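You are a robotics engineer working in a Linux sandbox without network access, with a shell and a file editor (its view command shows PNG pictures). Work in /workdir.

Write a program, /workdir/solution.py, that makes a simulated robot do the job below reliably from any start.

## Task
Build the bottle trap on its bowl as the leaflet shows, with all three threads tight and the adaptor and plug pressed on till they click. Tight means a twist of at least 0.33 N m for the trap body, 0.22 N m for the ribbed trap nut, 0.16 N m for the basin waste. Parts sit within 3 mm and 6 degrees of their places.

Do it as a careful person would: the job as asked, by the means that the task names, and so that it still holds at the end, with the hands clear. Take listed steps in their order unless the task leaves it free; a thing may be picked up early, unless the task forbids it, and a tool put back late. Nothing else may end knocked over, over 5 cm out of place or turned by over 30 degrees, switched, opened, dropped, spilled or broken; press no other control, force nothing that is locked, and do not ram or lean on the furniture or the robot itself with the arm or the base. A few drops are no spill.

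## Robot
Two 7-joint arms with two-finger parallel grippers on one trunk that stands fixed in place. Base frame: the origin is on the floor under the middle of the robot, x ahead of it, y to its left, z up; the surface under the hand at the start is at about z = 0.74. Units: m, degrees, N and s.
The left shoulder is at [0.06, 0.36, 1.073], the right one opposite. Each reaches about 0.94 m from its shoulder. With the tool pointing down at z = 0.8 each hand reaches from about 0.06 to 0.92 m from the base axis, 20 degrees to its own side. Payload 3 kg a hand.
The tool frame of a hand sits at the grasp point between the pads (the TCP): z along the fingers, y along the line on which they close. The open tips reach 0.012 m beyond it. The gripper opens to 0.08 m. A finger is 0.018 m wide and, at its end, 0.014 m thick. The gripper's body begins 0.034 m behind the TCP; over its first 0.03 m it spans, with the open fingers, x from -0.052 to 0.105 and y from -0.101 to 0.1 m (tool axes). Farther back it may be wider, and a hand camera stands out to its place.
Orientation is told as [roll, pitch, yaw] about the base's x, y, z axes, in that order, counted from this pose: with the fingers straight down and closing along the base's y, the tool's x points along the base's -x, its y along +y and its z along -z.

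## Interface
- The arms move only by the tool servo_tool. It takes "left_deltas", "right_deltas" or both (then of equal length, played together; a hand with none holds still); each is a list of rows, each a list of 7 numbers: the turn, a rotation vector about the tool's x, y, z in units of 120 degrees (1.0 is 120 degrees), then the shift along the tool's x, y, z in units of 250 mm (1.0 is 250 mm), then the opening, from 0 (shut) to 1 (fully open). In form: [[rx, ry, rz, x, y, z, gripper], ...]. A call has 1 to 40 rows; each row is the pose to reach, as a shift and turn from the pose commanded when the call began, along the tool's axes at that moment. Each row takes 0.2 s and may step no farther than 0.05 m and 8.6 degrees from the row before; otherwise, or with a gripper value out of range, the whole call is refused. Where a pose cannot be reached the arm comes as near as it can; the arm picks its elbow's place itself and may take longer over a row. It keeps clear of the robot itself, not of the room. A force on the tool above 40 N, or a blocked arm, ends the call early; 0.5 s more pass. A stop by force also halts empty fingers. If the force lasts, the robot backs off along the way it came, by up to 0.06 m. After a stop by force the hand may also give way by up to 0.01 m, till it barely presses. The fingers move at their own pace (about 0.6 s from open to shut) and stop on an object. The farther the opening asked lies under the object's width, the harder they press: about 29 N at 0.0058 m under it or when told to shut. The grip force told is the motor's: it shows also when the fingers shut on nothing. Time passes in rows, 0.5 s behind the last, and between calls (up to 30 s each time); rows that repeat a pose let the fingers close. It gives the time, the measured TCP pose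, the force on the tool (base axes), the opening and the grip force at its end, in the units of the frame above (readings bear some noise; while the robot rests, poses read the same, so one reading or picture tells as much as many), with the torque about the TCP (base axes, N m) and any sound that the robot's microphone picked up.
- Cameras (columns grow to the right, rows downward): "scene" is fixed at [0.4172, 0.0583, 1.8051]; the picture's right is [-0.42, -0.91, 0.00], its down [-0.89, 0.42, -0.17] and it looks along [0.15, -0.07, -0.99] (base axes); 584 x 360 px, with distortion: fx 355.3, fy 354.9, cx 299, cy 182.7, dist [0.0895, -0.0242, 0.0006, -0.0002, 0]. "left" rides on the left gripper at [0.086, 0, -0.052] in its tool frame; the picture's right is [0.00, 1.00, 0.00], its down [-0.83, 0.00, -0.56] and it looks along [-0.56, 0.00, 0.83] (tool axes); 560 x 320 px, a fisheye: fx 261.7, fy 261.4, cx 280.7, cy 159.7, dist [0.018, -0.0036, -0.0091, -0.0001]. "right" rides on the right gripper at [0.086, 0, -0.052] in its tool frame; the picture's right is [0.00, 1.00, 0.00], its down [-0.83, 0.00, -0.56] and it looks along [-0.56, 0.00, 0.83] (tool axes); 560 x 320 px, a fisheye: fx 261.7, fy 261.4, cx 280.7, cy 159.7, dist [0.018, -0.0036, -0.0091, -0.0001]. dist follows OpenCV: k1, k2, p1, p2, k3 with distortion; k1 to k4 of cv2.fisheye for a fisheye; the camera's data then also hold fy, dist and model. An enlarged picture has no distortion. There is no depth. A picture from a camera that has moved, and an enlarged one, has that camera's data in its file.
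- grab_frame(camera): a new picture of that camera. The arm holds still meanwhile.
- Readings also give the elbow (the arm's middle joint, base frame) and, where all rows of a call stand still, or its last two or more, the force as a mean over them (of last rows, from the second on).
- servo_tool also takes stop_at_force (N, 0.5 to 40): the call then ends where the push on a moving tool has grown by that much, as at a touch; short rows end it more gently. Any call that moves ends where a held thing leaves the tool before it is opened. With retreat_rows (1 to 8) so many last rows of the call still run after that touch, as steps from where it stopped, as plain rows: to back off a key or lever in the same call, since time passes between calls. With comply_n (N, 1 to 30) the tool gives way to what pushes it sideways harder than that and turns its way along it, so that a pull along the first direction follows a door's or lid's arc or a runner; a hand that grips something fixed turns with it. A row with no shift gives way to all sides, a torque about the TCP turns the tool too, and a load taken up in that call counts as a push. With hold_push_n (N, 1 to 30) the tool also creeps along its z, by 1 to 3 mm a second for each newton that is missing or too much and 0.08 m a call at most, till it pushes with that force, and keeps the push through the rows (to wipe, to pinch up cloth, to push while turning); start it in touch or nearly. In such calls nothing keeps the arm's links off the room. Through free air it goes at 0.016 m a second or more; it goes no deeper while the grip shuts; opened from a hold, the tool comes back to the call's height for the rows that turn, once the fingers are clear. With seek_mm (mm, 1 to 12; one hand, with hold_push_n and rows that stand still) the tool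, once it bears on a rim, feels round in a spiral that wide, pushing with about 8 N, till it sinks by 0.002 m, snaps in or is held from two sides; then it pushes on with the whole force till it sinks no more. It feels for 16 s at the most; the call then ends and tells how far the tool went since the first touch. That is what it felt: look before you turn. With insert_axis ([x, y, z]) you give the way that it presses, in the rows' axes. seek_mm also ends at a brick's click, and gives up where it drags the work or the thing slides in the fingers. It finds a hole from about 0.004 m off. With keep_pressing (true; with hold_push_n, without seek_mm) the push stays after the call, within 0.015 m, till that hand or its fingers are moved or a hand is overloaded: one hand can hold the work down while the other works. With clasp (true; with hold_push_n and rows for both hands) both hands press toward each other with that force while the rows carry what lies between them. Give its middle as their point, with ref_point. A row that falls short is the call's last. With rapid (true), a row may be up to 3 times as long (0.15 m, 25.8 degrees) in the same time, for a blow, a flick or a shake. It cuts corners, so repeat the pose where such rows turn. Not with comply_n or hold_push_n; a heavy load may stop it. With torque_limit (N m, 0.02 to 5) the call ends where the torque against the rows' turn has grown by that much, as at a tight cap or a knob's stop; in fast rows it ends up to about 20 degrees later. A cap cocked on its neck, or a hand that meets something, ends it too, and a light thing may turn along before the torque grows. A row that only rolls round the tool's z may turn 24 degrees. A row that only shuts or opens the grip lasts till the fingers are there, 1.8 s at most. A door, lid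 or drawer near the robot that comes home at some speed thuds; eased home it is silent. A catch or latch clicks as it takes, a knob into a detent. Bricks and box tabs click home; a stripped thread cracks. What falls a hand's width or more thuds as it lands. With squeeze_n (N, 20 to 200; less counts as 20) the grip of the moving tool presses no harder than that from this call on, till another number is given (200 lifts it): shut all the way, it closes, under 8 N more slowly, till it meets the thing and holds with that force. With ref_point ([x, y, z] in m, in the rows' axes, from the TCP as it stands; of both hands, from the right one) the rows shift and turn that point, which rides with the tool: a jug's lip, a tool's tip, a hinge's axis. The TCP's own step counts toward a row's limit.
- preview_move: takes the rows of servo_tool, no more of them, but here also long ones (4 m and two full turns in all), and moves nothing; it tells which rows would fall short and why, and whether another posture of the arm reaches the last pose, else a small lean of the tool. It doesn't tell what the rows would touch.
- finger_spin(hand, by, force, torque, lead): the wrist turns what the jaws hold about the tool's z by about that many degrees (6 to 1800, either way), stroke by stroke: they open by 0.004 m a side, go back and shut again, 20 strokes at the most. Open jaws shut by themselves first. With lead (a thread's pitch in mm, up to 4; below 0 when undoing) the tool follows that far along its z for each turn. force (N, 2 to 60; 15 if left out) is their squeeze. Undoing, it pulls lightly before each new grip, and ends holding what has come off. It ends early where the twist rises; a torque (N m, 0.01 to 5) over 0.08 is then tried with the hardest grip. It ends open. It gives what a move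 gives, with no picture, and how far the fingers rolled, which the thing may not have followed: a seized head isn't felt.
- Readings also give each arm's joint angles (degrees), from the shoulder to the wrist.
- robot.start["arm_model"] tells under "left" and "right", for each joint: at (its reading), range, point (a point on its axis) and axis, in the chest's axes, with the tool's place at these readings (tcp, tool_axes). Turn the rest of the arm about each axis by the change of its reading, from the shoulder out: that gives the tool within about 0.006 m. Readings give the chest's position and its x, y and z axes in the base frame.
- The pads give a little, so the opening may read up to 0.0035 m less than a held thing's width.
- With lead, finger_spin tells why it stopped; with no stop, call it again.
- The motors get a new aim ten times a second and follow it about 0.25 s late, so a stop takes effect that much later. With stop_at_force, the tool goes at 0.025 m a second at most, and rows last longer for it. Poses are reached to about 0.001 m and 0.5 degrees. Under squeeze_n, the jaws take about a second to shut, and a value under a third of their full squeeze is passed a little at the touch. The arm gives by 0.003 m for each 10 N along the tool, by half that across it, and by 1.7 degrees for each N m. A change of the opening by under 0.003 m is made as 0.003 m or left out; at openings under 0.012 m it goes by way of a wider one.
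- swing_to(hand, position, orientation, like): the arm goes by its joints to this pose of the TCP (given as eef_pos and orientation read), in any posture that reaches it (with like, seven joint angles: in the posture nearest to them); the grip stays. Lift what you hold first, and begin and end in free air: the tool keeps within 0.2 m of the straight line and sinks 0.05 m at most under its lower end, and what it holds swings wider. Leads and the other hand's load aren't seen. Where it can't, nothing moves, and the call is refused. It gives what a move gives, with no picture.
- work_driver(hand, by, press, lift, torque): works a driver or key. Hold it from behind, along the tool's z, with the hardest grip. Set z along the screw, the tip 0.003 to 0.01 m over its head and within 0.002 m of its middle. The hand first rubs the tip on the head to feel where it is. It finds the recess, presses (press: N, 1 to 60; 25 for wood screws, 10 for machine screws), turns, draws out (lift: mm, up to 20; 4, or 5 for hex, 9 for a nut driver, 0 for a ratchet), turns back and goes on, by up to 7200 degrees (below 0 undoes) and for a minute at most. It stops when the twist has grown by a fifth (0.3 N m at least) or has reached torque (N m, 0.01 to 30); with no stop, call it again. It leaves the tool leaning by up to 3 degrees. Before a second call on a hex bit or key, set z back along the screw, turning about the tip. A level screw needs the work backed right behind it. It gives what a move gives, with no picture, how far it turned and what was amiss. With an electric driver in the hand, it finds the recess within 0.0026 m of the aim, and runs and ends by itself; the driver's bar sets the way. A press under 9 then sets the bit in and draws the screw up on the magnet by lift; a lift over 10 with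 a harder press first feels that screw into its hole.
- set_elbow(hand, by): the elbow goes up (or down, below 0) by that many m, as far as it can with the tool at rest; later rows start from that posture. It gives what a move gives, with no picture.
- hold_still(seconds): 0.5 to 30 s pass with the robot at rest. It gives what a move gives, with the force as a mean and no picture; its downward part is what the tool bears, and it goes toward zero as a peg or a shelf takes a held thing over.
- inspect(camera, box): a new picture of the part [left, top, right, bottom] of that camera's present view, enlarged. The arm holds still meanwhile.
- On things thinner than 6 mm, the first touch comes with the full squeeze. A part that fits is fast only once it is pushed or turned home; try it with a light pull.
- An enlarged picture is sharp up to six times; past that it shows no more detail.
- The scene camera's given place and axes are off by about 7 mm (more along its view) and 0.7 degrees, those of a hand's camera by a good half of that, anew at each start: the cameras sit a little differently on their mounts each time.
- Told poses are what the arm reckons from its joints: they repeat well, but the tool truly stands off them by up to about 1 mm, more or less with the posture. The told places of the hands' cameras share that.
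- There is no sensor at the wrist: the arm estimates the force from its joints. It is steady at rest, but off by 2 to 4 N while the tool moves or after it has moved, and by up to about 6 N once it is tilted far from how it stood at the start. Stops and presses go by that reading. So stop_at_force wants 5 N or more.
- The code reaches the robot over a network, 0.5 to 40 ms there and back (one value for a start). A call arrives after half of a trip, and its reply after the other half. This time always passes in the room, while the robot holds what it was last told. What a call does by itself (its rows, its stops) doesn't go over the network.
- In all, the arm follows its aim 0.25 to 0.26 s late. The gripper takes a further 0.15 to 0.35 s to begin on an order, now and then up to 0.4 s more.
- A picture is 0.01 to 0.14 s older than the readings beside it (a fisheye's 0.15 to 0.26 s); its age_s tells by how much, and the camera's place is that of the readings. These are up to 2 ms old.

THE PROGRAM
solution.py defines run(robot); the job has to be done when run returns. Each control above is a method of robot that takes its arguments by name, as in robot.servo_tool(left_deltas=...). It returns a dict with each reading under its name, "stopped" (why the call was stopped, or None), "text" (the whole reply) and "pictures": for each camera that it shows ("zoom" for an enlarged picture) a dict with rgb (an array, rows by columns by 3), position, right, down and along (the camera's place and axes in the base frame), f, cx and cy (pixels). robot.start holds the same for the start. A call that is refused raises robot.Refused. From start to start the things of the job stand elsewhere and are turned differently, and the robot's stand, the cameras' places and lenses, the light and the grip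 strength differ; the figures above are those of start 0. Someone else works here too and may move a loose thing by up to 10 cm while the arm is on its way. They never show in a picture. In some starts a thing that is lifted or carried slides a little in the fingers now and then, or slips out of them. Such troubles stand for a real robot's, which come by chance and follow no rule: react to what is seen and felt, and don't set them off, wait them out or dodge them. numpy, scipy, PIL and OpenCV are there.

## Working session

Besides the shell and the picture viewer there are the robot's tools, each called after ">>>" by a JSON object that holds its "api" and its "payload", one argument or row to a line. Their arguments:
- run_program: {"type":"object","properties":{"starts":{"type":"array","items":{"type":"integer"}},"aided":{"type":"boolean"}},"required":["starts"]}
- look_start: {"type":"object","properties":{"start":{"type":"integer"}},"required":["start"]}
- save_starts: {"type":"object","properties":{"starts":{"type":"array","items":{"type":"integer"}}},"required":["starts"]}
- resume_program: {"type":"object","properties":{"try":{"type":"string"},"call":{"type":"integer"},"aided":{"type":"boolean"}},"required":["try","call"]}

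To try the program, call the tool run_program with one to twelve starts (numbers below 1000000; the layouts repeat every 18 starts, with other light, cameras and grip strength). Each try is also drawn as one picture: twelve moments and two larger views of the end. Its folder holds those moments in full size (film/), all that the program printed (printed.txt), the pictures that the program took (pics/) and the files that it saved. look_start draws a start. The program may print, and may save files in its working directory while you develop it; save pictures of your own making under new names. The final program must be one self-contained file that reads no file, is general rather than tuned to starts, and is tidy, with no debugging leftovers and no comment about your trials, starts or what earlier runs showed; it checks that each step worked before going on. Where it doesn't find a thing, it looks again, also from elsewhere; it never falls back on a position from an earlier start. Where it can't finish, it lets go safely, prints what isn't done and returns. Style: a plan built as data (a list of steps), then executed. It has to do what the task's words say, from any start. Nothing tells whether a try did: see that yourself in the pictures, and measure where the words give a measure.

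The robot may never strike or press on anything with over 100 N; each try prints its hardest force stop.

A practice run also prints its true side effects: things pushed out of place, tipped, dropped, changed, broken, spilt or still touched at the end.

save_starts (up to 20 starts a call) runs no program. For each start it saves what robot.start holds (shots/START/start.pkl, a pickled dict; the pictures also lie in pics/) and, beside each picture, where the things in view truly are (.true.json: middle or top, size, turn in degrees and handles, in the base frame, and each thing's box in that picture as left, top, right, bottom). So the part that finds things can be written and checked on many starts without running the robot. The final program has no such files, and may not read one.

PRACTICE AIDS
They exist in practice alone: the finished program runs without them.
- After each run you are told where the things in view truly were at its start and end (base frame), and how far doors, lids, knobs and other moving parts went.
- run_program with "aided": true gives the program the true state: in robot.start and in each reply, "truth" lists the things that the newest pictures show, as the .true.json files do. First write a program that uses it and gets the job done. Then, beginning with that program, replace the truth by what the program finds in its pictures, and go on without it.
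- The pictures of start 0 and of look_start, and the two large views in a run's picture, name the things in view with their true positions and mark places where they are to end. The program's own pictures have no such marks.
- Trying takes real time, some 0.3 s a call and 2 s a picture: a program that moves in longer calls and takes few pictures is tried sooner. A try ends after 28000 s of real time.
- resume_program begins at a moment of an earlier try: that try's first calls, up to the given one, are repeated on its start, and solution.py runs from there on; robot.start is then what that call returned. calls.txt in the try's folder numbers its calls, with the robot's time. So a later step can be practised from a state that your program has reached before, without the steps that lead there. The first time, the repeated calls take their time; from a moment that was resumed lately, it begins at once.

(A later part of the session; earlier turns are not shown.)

```bash
cd /workdir && cat src/e_bench.py && sed -n 120,268p src/c_vision.py
```

```text
# ---------------------------------------------------------------- the bench

class Relief:
    """The heights of all that stands on the table. What is clear of it can go straight up and down."""
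    CELL, CORNER, SIZE = 2 * MM, (0.1, -0.9), (600, 900)

    def __init__(self, points, floor):
        self.heights, self.grown = np.full(self.SIZE, floor, np.float32), {}
        np.maximum.at(self.heights, self.cells(points), np.float32(points[:, 2]))

    def cells(self, points):
        return tuple(np.clip((points[..., k] - self.CORNER[k]) / self.CELL, 0, self.SIZE[k] - 1).astype(int) for k in (0, 1))

    def height(self, points, margin):
        """The greatest height within that margin of each point."""
        size = 2 * round(margin / self.CELL) + 1
        if size not in self.grown:
            self.grown[size] = cv2.dilate(self.heights, cv2.getStructuringElement(cv2.MORPH_ELLIPSE, (size, size)))
        return self.grown[size][self.cells(points)]

    def clearance(self, poses, points, margin):
        """For each pose, how far these points of the tool could still sink."""
        clouds = (apply(pose, points) for pose in poses)
        return np.array([(cloud[:, 2] - self.height(cloud, margin)).min() for cloud in clouds])


class Bench:
    """Where all things stand. poses has the parts that are found and in no hand, and hints the places where
    the others were last known. stack names the parts that are mounted, clicked those that have snapped home,
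    and toppled those that have lain on their side."""

    def __init__(self):
        self.board = self.leaflet = None
        self.poses, self.hints, self.stack, self.clicked, self.toppled = {}, {}, {"bowl"}, set(), set()

    def note(self, name, pose, straight=4):
        """Take down a loose part's pose. One within so many degrees of straight is set level on what is under it."""
        shape = PARTS[name].shape
        slant = min(tilt(pose), 180 - tilt(pose))
        if slant > 45:
            self.toppled.add(name)
        if slant < straight:
            x, y, z = apply(pose, shape.middle)
            ground = self.ground(np.array([x, y, z])) + shape.height / 2
            middle = shift(x, y, ground if z - ground < 6 * MM else z) @ (DOWN if tilt(pose) > 90 else np.eye(4))
            pose = aligned(pose, middle @ shift(*-shape.middle))
        self.poses[name] = pose

    def off_board(self, point):
        """How far a point lies beside the board."""
        local, slab = apply(inverse(self.board), point), BOARD.solids[0]
        return length((local - np.clip(local, slab.low, slab.high))[:2])

    def ground(self, point):
        """The height of the peg, the board or the table under a point."""
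        if any(length((point - (self.board @ peg.place)[:3, 3])[:2]) < 0.012 for peg in PEGS):
            return self.board[2, 3] + 9 * MM
        return TABLE if self.off_board(point) else self.board[2, 3]

    def mount(self, name, height):
        """Take down a part as mounted: upright and, if it is about there, with its foot at that height (mm)."""
        self.poses[name] = upright(self.poses[name], PARTS[name].shape.middle)
        if abs(height - self.height(name)) < 4:
            self.poses[name] = raised(self.poses[name], (height - self.height(name)) * MM)
        self.stack.add(name)

    def lose(self, name, pose):
        self.poses.pop(name, None)
        self.stack.discard(name)
        self.hints[name] = moved_to(self.board, [*pose[:2, 3], self.board[2, 3]])

    def loose(self):
        return [name for name in self.poses if name not in self.stack]

    def middle(self, name):
        return apply(self.poses[name], PARTS[name].shape.middle)

    def skin(self, name):
        return apply(self.poses[name], PARTS[name].shape.skin)

    def top(self, names):
        return max([self.skin(name)[:, 2].max() for name in names], default=TABLE + 0.04)

    def height(self, name):
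        """How high a part's foot is above the bowl's, in mm."""
        return (self.poses[name] - self.board)[2, 3] / MM

    def seat(self, onto, height):
        """The level pose over a mounted part, that many mm above the bowl's foot."""
        return moved_to(self.board, [*self.poses[onto][:2, 3], self.board[2, 3] + height * MM])

    def on_trap(self, pose, reach=0.02):
        return pose is not None and length((pose - self.board)[:2, 3]) < reach

    def on_peg(self, name):
        return tilt(self.poses[name]) < 4 and self.ground(self.middle(name)) > self.board[2, 3]

    def covers(self, name, point):
        """The other parts that may hide some of what is at this point."""
        return [(PARTS[other].shape, pose) for other, pose in self.poses.items()
                if other != name and length((self.middle(other) - point)[:2]) < 0.12]

    def wood(self):
        return apply(self.board, lattice(span(-0.17, 0.1, 0.015), span(-0.41, 0.41, 0.015), [0]))

    def sunken(self, name, pose):
        """Whether a part at this pose would be deep in the wood."""
        skin, middle = apply(pose, PARTS[name].shape.skin), apply(pose, PARTS[name].shape.middle)
        lowest = skin[skin[:, 2].argmin()]
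        return lowest[2] < min(self.ground(lowest), self.ground(middle)) - 9 * MM

    def possible(self, name, pose):
        """Whether a part can be at this pose: not in the wood, the leaflet or another part that it could be taken for."""
        part, middle = PARTS[name], apply(pose, PARTS[name].shape.middle)
        x, y, _ = apply(inverse(self.leaflet), middle)
        rivals = [other for other in self.poses
                  if other != name and (PARTS[other].tint == part.tint or not (part.wall or PARTS[other].wall))]
        return not ((x > 0 and abs(y) < 0.21) or any(length(self.middle(other) - middle) < 0.025 for other in rivals)
                    or self.sunken(name, pose))

    def relief(self, without=(), floor=TABLE, more=()):
        points = [self.skin(name) for name in self.poses if name not in without] + [np.zeros((1, 3)), *more]
        if self.board is not None:
            points += [apply(self.board, thing.skin) for thing in (BOARD, SOCKET, *PEGS)] + [apply(self.leaflet, LEAFLET.skin)]
        return Relief(np.vstack(points), floor)

    def crowding(self, spots, relief):
        """How closely things stand round each of these spots."""
        return sum(weight * (relief.height(spots, margin) > self.board[2, 3] + height) for margin, height, weight in (
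            (0.036, MM, 1), (0.05, MM, 0.3), (0.064, 0.015, 0.2), (0.09, 0.03, 0.1), (0.12, 0.03, 0.1)))

    def free_spots(self, side, more=()):
        """Level poses on bare stretches of the board, well off the bowl: first those that are handy for both arms,
        and more so on that side."""
        spots = lattice(span(-0.135, 0.03, 0.015), span(-0.36, 0.36, 0.015), [0])
        spots = apply(self.board, spots[length(spots) > 0.16])
        costs = self.crowding(spots, self.relief(more=more)) + length(spots - [0.45, 0.1 * side, TABLE])
        while costs.min() < 1.5:
            spot = spots[costs.argmin()]
            costs[length(spots - spot) < 0.04] = np.inf
            yield shift(*spot)


@dataclass
class Grip:
    """A way to take a part: at a band (radius, height in mm), closing along the direction across, with the
    fingers leaning off the part's axis. A pinch takes a ring's wall, that many mm off its middle."""
    band: tuple
    across: np.ndarray
    lean: float = 0
    pinch: float = 0

    @property
    def opening(self):
        return (14 if self.pinch else max(2 * self.band[0] + 16, 58)) * MM

    def on(self, pose):
        """The tool's pose for a part at this pose."""
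        axis, frame = pose[:3, 2], pose.copy()
        ahead = unit(np.cross(self.across, axis))
        frame[:3, :2] = np.c_[ahead, np.cross(axis, ahead)]
        frame = frame @ shift(0, self.pinch * MM, self.band[1] * MM)
        if self.pinch:
            frame = aligned(frame, shift(*frame[:3, 3]))
        return frame @ turn("y", self.lean) @ DOWN @ shift(0, 0, -4 * MM)

    def held(self):
        """The pose of a part that is held so, in the tool's frame."""
        return inverse(replace(self, across=np.eye(3)[1]).on(np.eye(4)))

    def suits(self, pose):
        """Whether it comes from above, closes across a lying part, and pinches a slanted ring at its high side."""
        slope, slant = self.across @ pose[:3, 2], length(pose[:2, 2])
        if self.pinch:
            return pose[2, 2] > 0.5 and np.sign(self.pinch) * slope < 1e-6 - 0.95 * slant
        return (slant < 0.6 or abs(slope) < 0.14) and tilt(self.on(pose)) > 110

    def awkwardness(self, pose):
        return (((self.lean + 90) % 180 - 90) ** 2 + (180 - tilt(self.on(pose))) ** 2) / 500


def firmness(shifts, turns, frame=np.eye(4)):
    """How hard a fit holds on to a pose that may be off by so many mm along, and degrees about, the frame's axes."""
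    axes = np.kron(np.eye(2), frame[:3, :3])
    return axes * np.r_[np.full(3, shifts) * MM, np.radians(np.full(3, turns))] ** -2.0 @ axes.T


def fit(shape, pose, pictures, stiffness, covers=(), reaches=(2.5, 1.6, 1.0, 0.7)):
    """Move the shape till its edges lie on those of the pictures; gives the share that does, and the pose."""
    change, share = np.zeros(6), 0.0
    for reach in np.multiply(reaches, MM):
        middle = apply(pose, shape.middle)
        slopes, misses, count = [], [], 0
        for picture in pictures:
            points, normals, targets, matched = picture.pairs(shape, pose, covers, reach)
            count += len(points)
            points, normals, targets = points[matched], normals[matched], targets[matched]
            pixels, scale = picture.pixels(points), picture.scale(middle)
            pull = np.stack([((picture.pixels(points + 0.2 * MM * axis) - pixels) * normals).sum(1)
                             for axis in np.eye(3)], 1) / (0.2 * MM * scale)
            slopes.append(np.c_[pull, np.cross(points - middle, pull)])
            misses.append(((targets - pixels) * normals).sum(1) / scale)
        slopes, misses = np.vstack(slopes), np.concatenate(misses)
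        if len(misses) < 20:
            return 0.0, pose
        step = np.zeros(6)
        for _ in range(5):
            weights = (1 + ((misses - slopes @ step) / (0.6 * reach)) ** 2) ** -2 / MM ** 2
            step = np.linalg.solve(slopes.T * weights @ slopes + stiffness, slopes.T @ (weights * misses) - stiffness @ change)
        change += step
        pose = about(middle, twist(step)) @ pose
        share = (np.abs(misses - slopes @ step) < 0.7 * reach).sum() / count
    return share, pose


def level(reach, step):
    """Level offsets of up to reach."""
    return lattice(*[span(-reach, reach, step)] * 2, [0])


def slide(shape, poses, picture, offsets, slack):
    """Each pose moved by the offset at which it best matches the picture, with that match."""
    scores = [picture.likeness(shape, pose, offsets, slack) for pose in poses]
    return [(score.max(), shift(*offsets[score.argmax()]) @ pose, picture) for score, pose in zip(scores, poses)]


def sound(shape, pose, picture, pictures, depth, step):
    """The pose moved along one picture's line of sight to where it best matches all of them."""
    sight = unit(apply(pose, shape.middle) - picture.pose[:3, 3])
    offsets = (span(-depth, depth, step)[:, None, None] * sight + level(step / 2, step / 2)).reshape(-1, 3)
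    scores = sum(other.likeness(shape, pose, offsets, step) for other in pictures)
    return shift(*offsets[scores.argmax()]) @ pose


def best_of(matches, count):
    return sorted(matches, key=lambda match: -match[0])[:count]


def depths(shape, pose, picture, reach):
    """The pose moved nearer and farther along the picture's line of sight."""
    sight = unit(apply(pose, shape.middle) - picture.pose[:3, 3])
    return [shift(*depth * sight) @ pose for depth in sorted(span(-reach, reach, 3 * MM), key=abs)]


def match(shape, guesses, picture, covers, offsets, stiffness):
    """The share and pose of the shape's best match in one close picture, from these guesses moved by these offsets.
    Of two matches that are about as good, the one nearer to the first guess wins."""
    starts = [pose for _, pose, _ in best_of(slide(shape, guesses, picture, offsets, 1.5 * MM), 6)]

    def best(poses):
        return max((fit(shape, pose, [picture], stiffness, covers) for pose in poses),
                   key=lambda found: found[0] - min(0.1, 10 * length((found[1] - guesses[0])[:3, 3])))

    found = best(guesses[:1] + starts)
    return best([found[1], *depths(shape, found[1], picture, 3 * MM)[1:]]) if len(offsets) > 1 else found


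def spread(shape, matches, count, crowd):
    """So many of the best matches, with no more than crowd of them at one spot and in one stance."""
    kept, marks = [], []
    for found in best_of(matches, len(matches)):
        mark = np.r_[apply(found[1], shape.middle) / 0.025, tilt(found[1]) / 15]
        if len(kept) < count and sum(length(mark - other) < 1 for other in marks) < crowd:
            kept.append(found)
            marks.append(mark)
    return kept


def hunt(part, stances, pictures, places, wood, possible):
    """Where a part may be round these places: shares and possible poses, the best first."""
    shape, starts, found = part.shape, [], []
    for place in places:
        views = [picture for picture in pictures if picture.shows(place, 0.02)]
        for picture in sorted(views, key=lambda view: -view.scale(place) * (1 + view.shows(place, 0.07)))[:2]:
            poses = [shift(*place) @ stance for stance in stances]
            starts += spread(shape, slide(shape, poses, picture, level(0.045, 3 * MM), 3 * MM), 8, 2)
    for _, pose, picture in spread(shape, [start for start in starts if possible(start[1])], 6 if len(stances) == 1 else 32, 4):
        views = [view for view in pictures if view is picture or view.shows(apply(pose, shape.middle), 0.025)]
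        pose = fit(shape, sound(shape, pose, picture, views, 20 * MM, 2 * MM), views, firmness(8, 10), reaches=(4, 3, 2, 1.5))[1]
        shares = [0.0]
        for view in views:
            share, seen = fit(shape, pose, [view], firmness((1, 1, 0.3), 1), reaches=(2, 1.2, 1.0))
            if share > 0.3 and view.coloured(part, view.colours(apply(seen, shape.skin)), wood).mean() > 0.3:
                shares.append(share)
        shares.sort(reverse=True)
        found.append((np.mean(shares[:2]) if len(views) > 1 else 0.8 * shares[0], pose))
    return spread(shape, [find for find in found if possible(find[1])], 3, 1)


def find_board(pictures):
    """The share and pose of the board's best match in wide pictures."""
    guesses = [shift(0.63, 0, TABLE + 0.012) @ turn("z", bearing) for bearing in range(-12, 13, 3)]
    starts = [start for picture in pictures
              for start in best_of(slide(BOARD, guesses, picture, level(0.25, 7 * MM), 7 * MM), 2)]
    share, pose = best_of([fit(BOARD, pose, pictures, firmness((20, 20, 0.1), (0.01, 0.01, 3)), reaches=(10, 7, 5, 4))
                           for _, pose, _ in starts], 1)[0]
    return share, aligned(pose, shift(*pose[:2, 3], TABLE + 0.012))


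def find_leaflet(pictures, board):
    """The leaflet's pose behind the board: where its sheet is the palest against what lies round it."""
    sheet = apply(LEAFLET.place, lattice([0], span(-0.2, 0.2, 0.04), span(0.005, 0.15, 0.03)))
    sheet = sheet[(sheet[:, 2] < 0.01) | (np.abs(sheet[:, 1]) > 0.19)]
    around = sheet + np.where(sheet[:, 2:] < 0.01, [-0.015, 0, 0], np.sign(sheet) * [0, 0.02, 0])
    offsets = lattice(span(0.11, 0.3, 0.005), span(-0.3, 0.3, 0.005), [-0.012])
    matches = []
    for bearing in range(-9, 10, 3):
        pose = board @ turn("z", bearing)
        score = sum(sign * picture.read(np.log(picture.rgb[..., 2] + 20.0), *picture.project(apply(pose, points), offsets)).mean(1)
                    for picture in pictures for sign, points in ((1, sheet), (-1, around)))
        matches.append((score.max() / len(pictures), shift(*offsets[score.argmax()]) @ pose))
    return best_of(matches, 1)[0]


def calibrate(camera, sightings, height):
    """Find a camera's mount from where one fixed point seemed to be in its pictures; gives that point."""
    local = [apply(inverse(picture.pose), point) for picture, point in sightings]

    def misses(unknown):
        error, point = unknown[:6], unknown[6:]
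        gaps = [apply(inverse(picture.told @ twist(error)), point) - seen
                for (picture, _), seen in zip(sightings, local)]
        return np.r_[np.ravel(gaps / (np.array([0.3, 0.3, 1.0]) * MM)), (point[2] - height) / MM,
                     error / [6 * MM, 6 * MM, 15 * MM, 0.015, 0.015, 0.015]]

    solution = least_squares(misses, np.r_[camera.error, sightings[0][1]], loss="soft_l1", x_scale=MM).x
    camera.error = solution[:6]
    return solution[6:]
```

```bash
cd /workdir && cat src/g_plan.py && sed -n 240,276p src/f_job.py
```

```text
# ---------------------------------------------------------------- the plan (heights in mm above the bowl's foot)

@dataclass(frozen=True)
class Survey:
    name = None

    def __str__(self):
        return "find the board and the parts"

    def do(self, fitter):
        fitter.survey()


@dataclass(frozen=True)
class Clear:
    """Move the parts that the growing trap would wall in, and those that its outlet would sweep away:
    it passes within radius of the bowl's axis, above height."""
    radius: float
    height: float
    name = None

    def __str__(self):
        return "make room round the bowl"

    def in_the_way(self, fitter):
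        foresight = fitter.foresight()
        bench = foresight.bench
        for step in [step for step in PLAN if isinstance(step, Put)]:
            points = apply(inverse(bench.board), bench.skin(step.name)) / MM
            swept = np.any((length(points[:, :2]) < self.radius) & (points[:, 2] > self.height))
            if swept or not foresight.can_take(step.name):
                yield step.name
            bench.poses[step.name] = bench.seat("bowl", step.height) @ turn("z", -90)

    def do(self, fitter):
        for name in PARTS:
            if name not in fitter.bench.poses:
                fitter.search(name)
        for name in list(self.in_the_way(fitter)):
            fitter.put_aside(fitter.pick(name))


@dataclass(frozen=True)
class Put:
    """Set a part onto another, with its foot at height; it may slide the last mm of fall by itself.
    A part that isn't round points bearing degrees left of ahead."""
    name: str
    onto: str
    height: float
    fall: float = 3.5
    bearing: float = 0

    def __str__(self):
        return f"put the {PARTS[self.name].title} onto the {PARTS[self.onto].title}"

    def seat(self, bench):
        return bench.seat(self.onto, self.height) @ turn("z", self.bearing)

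    def sits(self, bench):
        pose, above = bench.poses[self.name], bench.height(self.name) - self.height
        aside = min(length((pose - bench.poses[under])[:2, 3]) for under in (self.onto, "bowl"))
        return above < 3.5 and tilt(pose) < 7 and aside < 3.5 * MM

    def place(self, fitter):
        bench, name, ring = fitter.bench, self.name, PARTS[self.name].wall
        if bench.on_trap(bench.poses.get(name, bench.hints.get(name)), 0.02 if name in bench.poses else 0.06):
            with suppress(Mishap):
                fitter.examine(fitter.nearest(bench.board[:3, 3]), name, self.seat(bench))
        if not (bench.on_trap(bench.poses.get(name)) and (ring or self.sits(bench))):
            arm = fitter.fetch(name, self.seat(bench))
            fitter.set_down(arm, self.seat(bench), self.fall * MM, self.onto)
            fitter.examine(arm, name, self.seat(bench))
        if ring and not self.sits(bench):
            fitter.examine(fitter.settle(name, self.seat(bench)), name, self.seat(bench))
        if not self.sits(bench):
            raise Mishap(f"the {PARTS[name].title} does not sit right")

    def do(self, fitter):
        self.place(fitter)
        fitter.bench.mount(self.name, self.height)


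@dataclass(frozen=True)
class Prove:
    """The ends of a part look alike, but only its top grips what goes onto it. So if it has toppled, make that
    trial: with a grip, hold the part at band to get the two apart again; with none, turn it over."""
    name: str
    trial: Put
    band: tuple

    def __str__(self):
        return f"make sure that the {PARTS[self.name].title} is the right way up"

    def do(self, fitter):
        bench, name = fitter.bench, self.name
        if name not in bench.toppled:
            return
        self.trial.place(fitter)
        gripped = bench.height(self.trial.name) > self.trial.height - 6
        if gripped:
            fitter.steady(name, self.band)
        arm = fitter.pick(self.trial.name)
        fitter.put_aside(arm)
        fitter.park(arm)
        fitter.free_hands()
        fitter.examine(arm, name, bench.poses[name])
        if not gripped:
            arm = fitter.pick(name)
            arm.load.pose = arm.load.pose @ PARTS[name].shape.flip
            fitter.hand_over(arm)
            raise Mishap(f"the {PARTS[name].title} was upside down")


@dataclass(frozen=True)
class Screw:
    """Turn a part down to height, then take it at band and tighten it to torque (N m) and a margin for the reading.
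    The other hand holds the part that is named in against."""
    name: str
    height: float
    torque: float
    band: tuple
    against: str = None

    def __str__(self):
        return f"screw the {PARTS[self.name].title} tight"

    def do(self, fitter):
        bench, name, part = fitter.bench, self.name, PARTS[self.name]
        if self.against:
            fitter.steady(self.against, (21, 9))
        for margin in (0.08, 0.08, 0.08, 0.06, 0.04):
            arm, grip = fitter.stand_over(name, bench.poses[name], fitter.free_arms(), all_round(part.top))
            fitter.examine(arm, name, bench.poses[name])
            fitter.straddle(arm, name, bench.poses[name], grip)
            snug = "twist" in arm.spin(by=1500, force=15, torque=1.25 * self.torque + 0.02, lead=2.5)["text"]
            arm.rise(0.05)
            fitter.examine(arm, name, bench.poses[name])
            if not snug or bench.height(name) > self.height + 2.5:
                continue
            pose = bench.poses[name]
            grips = all_round(self.band) if part.shape.round else [Grip(self.band, side * pose[:3, 1]) for side in (1, -1)]
            arm, grip = fitter.stand_over(name, pose, [arm], grips)
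            fitter.straddle(arm, name, pose, grip)
            borne = fitter.tighten(arm, name, grip, self.torque + margin)
            arm.rise(HOVER)
            if borne:
                print(f"The {part.title} is tight at {borne:.2f} N m.")
                bench.mount(name, self.height)
                if self.against:
                    fitter.park(arm)
                    fitter.back_off(fitter.other(arm))
                return
        raise Mishap(f"the {part.title} does not get tight")


@dataclass(frozen=True)
class Press:
    """Push a part down to height till it clicks, with the fingertips that many mm apart."""
    name: str
    height: float
    opening: float

    def __str__(self):
        return f"press the {PARTS[self.name].title} on till it clicks"

    def do(self, fitter):
        bench, name = fitter.bench, self.name
        arm, grip = fitter.stand_over(name, bench.poses[name], fitter.arms, all_round(PARTS[name].top))
        fitter.examine(arm, name, bench.poses[name])
        depth = (bench.height(name) - self.height + 22) * MM
        if "snap" in fitter.push(arm, name, bench.poses[name], grip, self.opening * MM, depth, 33)["text"]:
            bench.clicked.add(name)
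        fitter.examine(arm, name, bench.poses[name])
        if name not in bench.clicked or bench.height(name) > self.height + 2.5:
            raise Mishap(f"the {PARTS[name].title} did not click home")
        bench.mount(name, self.height)


PLAN = [
    Survey(),
    Clear(radius=80, height=53),
    Put("seal", onto="bowl", height=40),
    Put("dip", onto="bowl", height=20),
    Put("body", onto="dip", height=50, bearing=103),
    Screw("body", height=44, torque=0.33, band=(27.6, 48)),
    Put("pipe", onto="body", height=68, fall=12),
    Prove("pipe", trial=Put("adaptor", onto="pipe", height=149), band=(16, 66)),
    Put("cone", onto="pipe", height=120),
    Put("slip", onto="pipe", height=125),
    Put("nut", onto="pipe", height=117, fall=15),
    Screw("nut", height=111, torque=0.22, band=(24.4, 13)),
    Put("adaptor", onto="pipe", height=149),
    Press("adaptor", height=138, opening=36),
    Put("waste", onto="adaptor", height=167),
    Screw("waste", height=160, torque=0.16, band=(29.1, 45), against="adaptor"),
    Put("plug", onto="waste", height=185),
    Press("plug", height=184, opening=0),
]
ATTEMPTS = 8


def run(robot):
    fitter, done, failures = Fitter(robot), [], Counter()
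    while len(done) < len(PLAN):
        step = PLAN[len(done)]
        fitter.setbacks = failures[step]
        if failures[step] == ATTEMPTS:
            break
        try:
            fitter.free_hands()
            step.do(fitter)
            done.append(step)
        except Mishap as mishap:
            print(f"While trying to {step}: {mishap}.")
            failures[step] += 1
            if isinstance(mishap, Drop):
                fitter.bench.lose(mishap.name, mishap.pose)
            while done and done[-1].name and done[-1].name not in fitter.bench.stack:
                done.pop()
    fitter.finish()
    for step in PLAN[len(done):]:
        print(f"Not done: {step}.")
    if len(done) == len(PLAN):
        print("The bottle trap is built.")
            seat = moved_to(seat, [*seat[:2, 3], self.bench.relief().height(seat[:3, 3], 0.026) - 3 * MM])
        poses = [about(apply(seat, PARTS[name].shape.middle), turn("z", bearing)) @ seat @ inverse(held)
                 for bearing in range(0, 360, 360 if self.keyed(name, seat) else 15)]
        costs = self.rate(arm, poses, opening, self.bench.stack, leeway, UP * 0.09) + 10 * (poses @ held)[:, 0, 2]
        return costs.min(), poses[costs.argmin()]

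    def choose(self, name, seat=None, flipping=False, margin=ROOMY):
        """The arm and grip that best take a part, and on to its seat if one is given; None if none do."""
        ways, onward = self.grips(name, flipping, 15 if margin == ROOMY else 5), {}
        for first in range(0, len(ways), 72):
            batch, choices = ways[first:first + 72], []
            for arm in self.free_arms():
                costs = self.rate(arm, [grip.on(pose) for grip, pose in batch], batch[0][0].opening, [name],
                                  0.01 * bool(batch[0][0].pinch), margin=margin)
                for cost, (grip, pose) in zip(costs, batch):
                    kind = arm.side, grip.lean, grip.pinch, self.keyed(name, seat) and tuple(grip.across)
                    if np.isfinite(cost) and seat is not None and kind not in onward:
                        onward[kind] = self.placings(arm, name, inverse(grip.on(pose)) @ pose if kind[3] else grip.held(),
                                                     seat, grip.opening)[0]
                    choices.append((cost + onward.get(kind, 0) + grip.awkwardness(pose), arm, grip, pose))
            cost, arm, grip, pose = min(choices, key=lambda choice: choice[0])
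            if np.isfinite(cost):
                self.bench.poses[name] = pose
                return arm, grip
        return None

    def lever(self, arm, name, grip):
        """Tip a ring that hugs its peg, so that the wall to be pinched stands clear."""
        pose, side = self.bench.poses[name], np.sign(grip.pinch)
        radius = PARTS[name].shape.solids[0].section[:, 0].mean()
        self.straddle(arm, name, pose, Grip((25, 5), grip.across))
        arm.set_jaws(2 * radius + MM)
        hinge = moved_to(arm.aim @ DOWN, pose[:3, 3] - side * radius * grip.across)
        tipping = hinge @ turn("x", 6 * side) @ inverse(hinge)
        slip = shift(*-3 * MM * side * grip.across)
        arm.follow([tipping @ arm.aim, slip @ tipping @ arm.aim])
        arm.set_jaws(0.066)
```

```bash
cd /workdir && cat src/d_arms.py && cat dev/r34.py dev/cmp34.py; ls /tmp/h*.txt
```

```text
# ---------------------------------------------------------------- the arms

LENS = np.array([0.086, 0, -0.052])
WIDEST = 0.08
HAND = np.vstack([Box(low, high, grain=8).skin for low, high in (
    ((-23, -101, -112), (23, 101, -34)), ((-54, -18, -84), (-23, 18, -46)), ((74, -18, -88), (113, 18, -48)),
    ((23, -18, -104), (85, 18, -72)), ((-40, -100, -160), (40, 100, -112)), ((-50, -50, -260), (50, 50, -112)))])


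class Mishap(Exception):
    """Something did not go as meant; the step may try again."""


class Drop(Mishap):
    def __init__(self, name, pose):
        super().__init__(f"the {PARTS[name].title} slipped out of the fingers")
        self.name, self.pose = name, pose


@lru_cache(maxsize=None)
def fingers(millimetres):
    """The fingers at that opening, in the tool's frame."""
    half = millimetres / 2
    return Shape(*(Box((-width, half, low), (width, half + thick, high), place=turn("z", side))
                   for side in (0, 180)
                   for width, thick, low, high in ((6, 12, 9, 12), (9, 15, -3, 9), (10, 20, -15, -3), (11, 26, -34, -15))))


def gripper(opening, leeway=0.0):
    """Points all over the hand, with the fingers shorter by leeway."""
    return np.vstack([HAND, fingers(round(opening / MM)).skin - leeway * UP])


class Linkage:
    """An arm's joints, to tell beforehand which poses it reaches and how easily."""
    SEEDS = np.radians([[0, 20, 0, 120, roll, 50, spin] for roll in (-100, 0, 100) for spin in (-150, -45, 60)])

    def __init__(self, model, chest):
        self.rest, (self.low, self.high) = np.radians(model["at"]), np.radians(model["range"]).T
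        self.points, self.axes = apply(chest, np.array(model["point"])), unit(np.array(model["axis"])) @ chest[:3, :3].T
        self.tool = np.eye(4)
        self.tool[:3] = chest[:3] @ np.r_[np.c_[np.transpose(model["tool_axes"]), model["tcp"]], [[0, 0, 0, 1]]]

    def forward(self, joints):
        """For each posture the tool's pose, and each joint's place and axis."""
        turned, moved = np.tile(np.eye(3), (len(joints), 1, 1)), np.zeros((len(joints), 3))
        places, axes = [], []
        for point, axis, angles in zip(self.points, self.axes, (joints - self.rest).T):
            places.append(moved + turned @ point)
            axes.append(turned @ axis)
            turned = turned @ Rotation.from_rotvec(angles[:, None] * axis).as_matrix()
            moved = places[-1] - turned @ point
        poses = np.tile(np.eye(4), (len(joints), 1, 1))
        poses[:, :3, :3], poses[:, :3, 3] = turned, moved
        return poses @ self.tool, np.stack(places, 1), np.stack(axes, 1)

    def solve(self, goals):
        """For each goal a posture with the elbow up, and its strain: infinite where there is none."""
        joints, goals = np.tile(self.SEEDS, (len(goals), 1)), np.repeat(goals, len(self.SEEDS), 0)
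        for left in range(36, 0, -1):
            poses, places, axes = self.forward(joints)
            miss = np.c_[goals[:, :3, 3] - poses[:, :3, 3],
                         0.3 * Rotation.from_matrix(goals[:, :3, :3] @ poses[:, :3, :3].transpose(0, 2, 1)).as_rotvec()]
            slopes = np.concatenate([np.cross(axes, poses[:, None, :3, 3] - places), 0.3 * axes], 2)
            wish = 0.5 * (np.maximum(self.low + 0.3 - joints, 0) - np.maximum(joints - self.high + 0.3, 0))
            wish[:, 2] -= 0.3 * joints[:, 2]
            wish *= left > 5
            rest = (miss - (wish[:, None] @ slopes)[:, 0])[..., None]
            step = wish + (slopes @ np.linalg.solve(slopes.transpose(0, 2, 1) @ slopes + 2e-4 * np.eye(6), rest))[..., 0]
            joints = np.clip(joints + step / np.maximum(1, np.abs(step).max(1, keepdims=True) / 0.4), self.low, self.high)
        room = np.degrees(np.minimum(joints - self.low, self.high - joints))
        stretch = length(places[:, 5] - places[:, 1])
        strain = (np.maximum(0, 40 - np.delete(room, 3, 1)).sum(1) / 20 + np.maximum(0, stretch - 0.64) / 0.04
                  + np.maximum(0, 0.45 - joints[:, 5]) * 5 + 0.3 * np.abs(joints[:, 4]) + np.abs(joints[:, 2]))
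        strain[(length(miss) > MM) | (room.min(1) < 12) | (stretch > 0.712)] = np.inf
        best = strain.reshape(-1, len(self.SEEDS)).argmin(1) + np.arange(0, len(goals), len(self.SEEDS))
        return joints[best], strain[best]


@dataclass
class Load:
    """A part in the fingers: its pose in the tool's frame, the opening that it leaves, and where it was taken."""
    name: str
    pose: np.ndarray
    width: float
    taken: np.ndarray

    @property
    def pinched(self):
        return self.width < 0.01

    @property
    def opening(self):
        """The opening that lets it go."""
        return 0.012 if self.pinched else self.width + 0.016


class Arm:
    """One arm's controls. pose is the measured pose of its tool, aim the commanded one."""

    def __init__(self, robot, side):
        self.robot, self.side, self.sign = robot, side, 1 if side == "left" else -1
        chest = shift(*robot.start["chest position"])
        chest[:3, :3] = np.transpose(robot.start["chest axes"])
        self.linkage = Linkage(robot.start["arm_model"][side], chest)
        self.camera, self.load, self.engaged = Camera(np.zeros(6)), None, False
        self.home = shift(0.36, 0.56 * self.sign, 1.15) @ turn("z", 30 * self.sign) @ DOWN
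        self.read(robot.start)
        self.aim, self.opening = self.pose, min(self.width, WIDEST)

    def read(self, reply):
        self.pose = shift(*reply[f"{self.side}_eef_pos"]) @ turn("xyz", reply[f"{self.side}_orientation"]) @ DOWN
        self.joints, self.width = np.radians(reply[f"{self.side}_joint angles"]), reply[f"{self.side}_width"]
        self.twist = np.dot(reply[f"{self.side}_torque"], self.pose[:3, 2])
        self.squeeze = reply[f"{self.side}_gripper_force"]

    def call(self, control, **arguments):
        try:
            reply = getattr(self.robot, control)(**arguments)
        except self.robot.Refused as refusal:
            raise Mishap(f"{control} was refused: {refusal}") from None
        if f"{self.side}_eef_pos" in reply:
            self.read(reply)
        return reply

    def check_load(self, reply):
        if self.load and ("left the tool" in reply["text"] or self.width < 0.5 * self.load.width):
            load, self.load = self.load, None
            raise Drop(load.name, self.pose @ load.pose)

    def follow(self, poses, **options):
        """Play these poses as rows; gives the last reply."""
        for first in range(0, len(poses), 40):
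            start, batch = self.aim, poses[first:first + 40]
            changes = [untwist(inverse(start) @ pose) for pose in batch]
            rows = [[*np.degrees(change[3:]) / 120, *change[:3] / 0.25, self.opening / WIDEST] for change in changes]
            reply = self.call("servo_tool", **{f"{self.side}_deltas": np.array(rows).tolist()}, **options)
            self.aim = batch[-1]
            if "on the row's line" in reply["text"]:
                way = unit(batch[-1][:3, 3] - start[:3, 3])
                self.aim = moved_to(self.aim, start[:3, 3] + way * np.dot(self.pose[:3, 3] - start[:3, 3], way))
            elif reply["stopped"] or "out of reach" in reply["text"]:
                self.aim = self.pose
            self.check_load(reply)
            if self.aim is not batch[-1]:
                break
        return reply

    def rows_to(self, goal, step, start=None):
        start = self.aim if start is None else start
        distance, degrees = apart(start, goal)
        count = max(1, int(np.ceil(max(distance / step, degrees / 7))))
        return [between(start, goal, (k + 1) / count) for k in range(count)]

    def glide(self, poses):
        """Go through free air along these rows; tells whether the tool got there."""
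        reply = self.follow(poses + poses[-1:])
        if reply["stopped"] and "reach" not in reply["stopped"]:
            raise Mishap(f"the {self.side} arm was stopped: {reply['stopped']}")
        if not near(self.pose, self.aim, MM, 0.7):
            self.aim = self.pose
        return near(self.pose, poses[-1], 5 * MM, 3)

    def move(self, goal, step=0.03):
        if not self.glide(self.rows_to(goal, step)):
            raise Mishap(f"the {self.side} arm fell short")

    def swing(self, goal, joints):
        orientation = Rotation.from_matrix((goal @ DOWN)[:3, :3]).as_euler("xyz", degrees=True)
        reply = self.call("swing_to", hand=self.side, position=goal[:3, 3].tolist(), orientation=orientation.tolist(),
                          like=np.degrees(joints).tolist())
        self.aim = goal if near(self.pose, goal, MM, 0.7) else self.pose
        self.check_load(reply)

    def feel(self, goal, force=6, step=3 * MM):
        """Go straight toward the goal, slower at the end, till the tool meets that force; gives the reply."""
        last = between(goal, self.aim, min(1, 0.01 / max(apart(goal, self.aim)[0], MM)))
        return self.follow(self.rows_to(last, step) + self.rows_to(goal, min(step, 1.5 * MM), last), stop_at_force=force)

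    def rise(self, height):
        self.move(raised(self.aim, height), 0.015)

    def set_jaws(self, opening, squeeze=200):
        if abs(opening - self.opening) > MM:
            self.opening, self.load = min(opening, WIDEST), None
            self.follow([self.aim] * (2 if opening else 3), squeeze_n=squeeze)

    def spin(self, **arguments):
        reply = self.call("finger_spin", hand=self.side, **arguments)
        self.aim, self.opening = self.pose, min(self.width, WIDEST)
        wound, eased = self.linkage.forward(self.joints * [[1] * 7, [1] * 6 + [0.85]])[0]
        self.move(self.aim @ inverse(wound) @ eased)
        return reply

    def wring(self, torque):
        """Roll on by small steps till the torque's reading has fallen to this and stays there; tells whether it did."""
        for _ in range(30):
            self.follow([self.aim @ turn("z", 0.8)] * 2)
            if self.twist < torque:
                self.call("hold_still", seconds=0.5)
                if self.twist < torque:
                    return True
        return False

    def viewpoint(self, point, distance, yaw, lean, slant):
        """The pose, leaning outward, that has the point that far from the camera and slant degrees off the fingers."""
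        x, y, _ = point - self.linkage.points[1]
        return (shift(*point) @ turn("z", np.degrees(np.arctan2(y, x))) @ turn("y", -lean) @ turn("z", yaw) @ DOWN
                @ shift(*(-LENS - distance * turn("y", -slant)[:3, 2])))

    def look(self, point, radius):
        """An enlarged picture of what lies within that radius of the point."""
        x, y, z = apply(inverse(self.pose @ shift(*LENS) @ turn("y", -34.3)), point)
        lens = self.robot.start["pictures"][self.side]
        size = np.array(lens["rgb"].shape[1::-1])
        centre = unit(np.array([y, -x])) * np.arctan2(np.hypot(x, y), z) * lens["f"] + (lens["cx"], lens["cy"])
        half = np.clip(lens["f"] * np.arctan(radius / length(np.array([x, y, z]))), 47, size[1] / 2 - 1)
        centre = np.clip(centre, half, size - half)
        box = np.r_[centre - half, centre + half].astype(int).tolist()
        return Picture(self.call("inspect", camera=self.side, box=box)["pictures"]["zoom"], self.camera)

    def look_wide(self):
        return Picture(self.call("grab_frame", camera=self.side)["pictures"][self.side], self.camera)
# regression of searches: python3 dev/r34.py half
exec(open('/workdir/dev/st.py').read())
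import re,os
cases=[]
for f in sorted(glob.glob('runs/0[45]*_start*/log.txt')):
    run=f.split('/')[1]
    if int(run[:3]) not in (44,47,50,53) or not os.path.exists(f'runs/{run}/shots.pkl'): continue
    step=0; last=None; prev={}
    for l in open(f):
        m=re.search(r'=== (\d+) ',l)
        if m: step=int(m[1])
        m=re.search(r'\[(\d+) .*hunt (\w+) x(\d+) ([\d.]+) \d+s err \[(.*?)\] tilt (\d+)/(\d+) true \[(.*?)\]',l)
        if m and step>0:
            key=(m[2],m[8])
            if key in prev: continue
            prev[key]=1; cases.append((run,step,int(m[1]),m[2],np.array(m[8].split(),float)*MM,int(m[7])))
half=int(sys.argv[1]); cache={}
for run,step,c,name,true,tl in cases[half::2]:
    if run not in cache: cache={run:shots(run)[0]}
    P=[s for s in cache[run] if s[0]<=c]; sel=P[-2:]
    if any(s[2]['position'][2]>1.12 for s in sel): continue
    F,S=load(run,step); B=F.bench; B.poses.pop(name,None); part=PARTS[name]; pics=[picture(s) for s in sel]
    aim=np.mean([p.pose[:3,3]+p.pose[:3,2]*(B.board[2,3]-p.pose[2,3])/p.pose[2,2] for p in pics],0)
    places=apply(moved_to(B.board,aim),lattice(*[span(-0.135,0.135,0.09)]*2,[0]))
    st=[p for p in part.shape.resting([22,70,110,158]) if part.foot or tilt(p)<91]; t0=time.process_time()
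    f=hunt(part,st,pics,places,B.wood(),partial(B.possible,name))
    print(run,c,name,'tilt',tl,'seen',sum(p.shows(true,.02) for p in pics),'off',round(length((true-aim)[:2])*1e3),[(round(float(s),2),err(name,p,dict(centre=true)).round().tolist(),round(tilt(p))) for s,p in f],round(time.process_time()-t0),flush=True)
import re,sys
def rd(f):
    o={}
    for l in open(f):
        k=' '.join(l.split()[:5]); m=re.findall(r'\(([\d.]+), \[(.*?)\], (\d+)\)',l); tl=int(l.split()[4])
        o[k]=[(float(s),round(sum(float(x)**2 for x in e.split(','))**.5),int(t)) for s,e,t in m]
    return o
A,B=rd(sys.argv[1]),rd(sys.argv[2])
for k in A:
    a,b=(A[k]+[(0,999,0)])[0],(B[k]+[(0,999,0)])[0]
    if abs(a[0]-b[0])>.05 or abs(a[1]-b[1])>4 or abs(a[2]-b[2])>6 or b[1]>8: print(k,A[k],B[k])
/tmp/h0.txt
/tmp/h1.txt
/tmp/hA.txt
/tmp/hB.txt
/tmp/hC.txt
```

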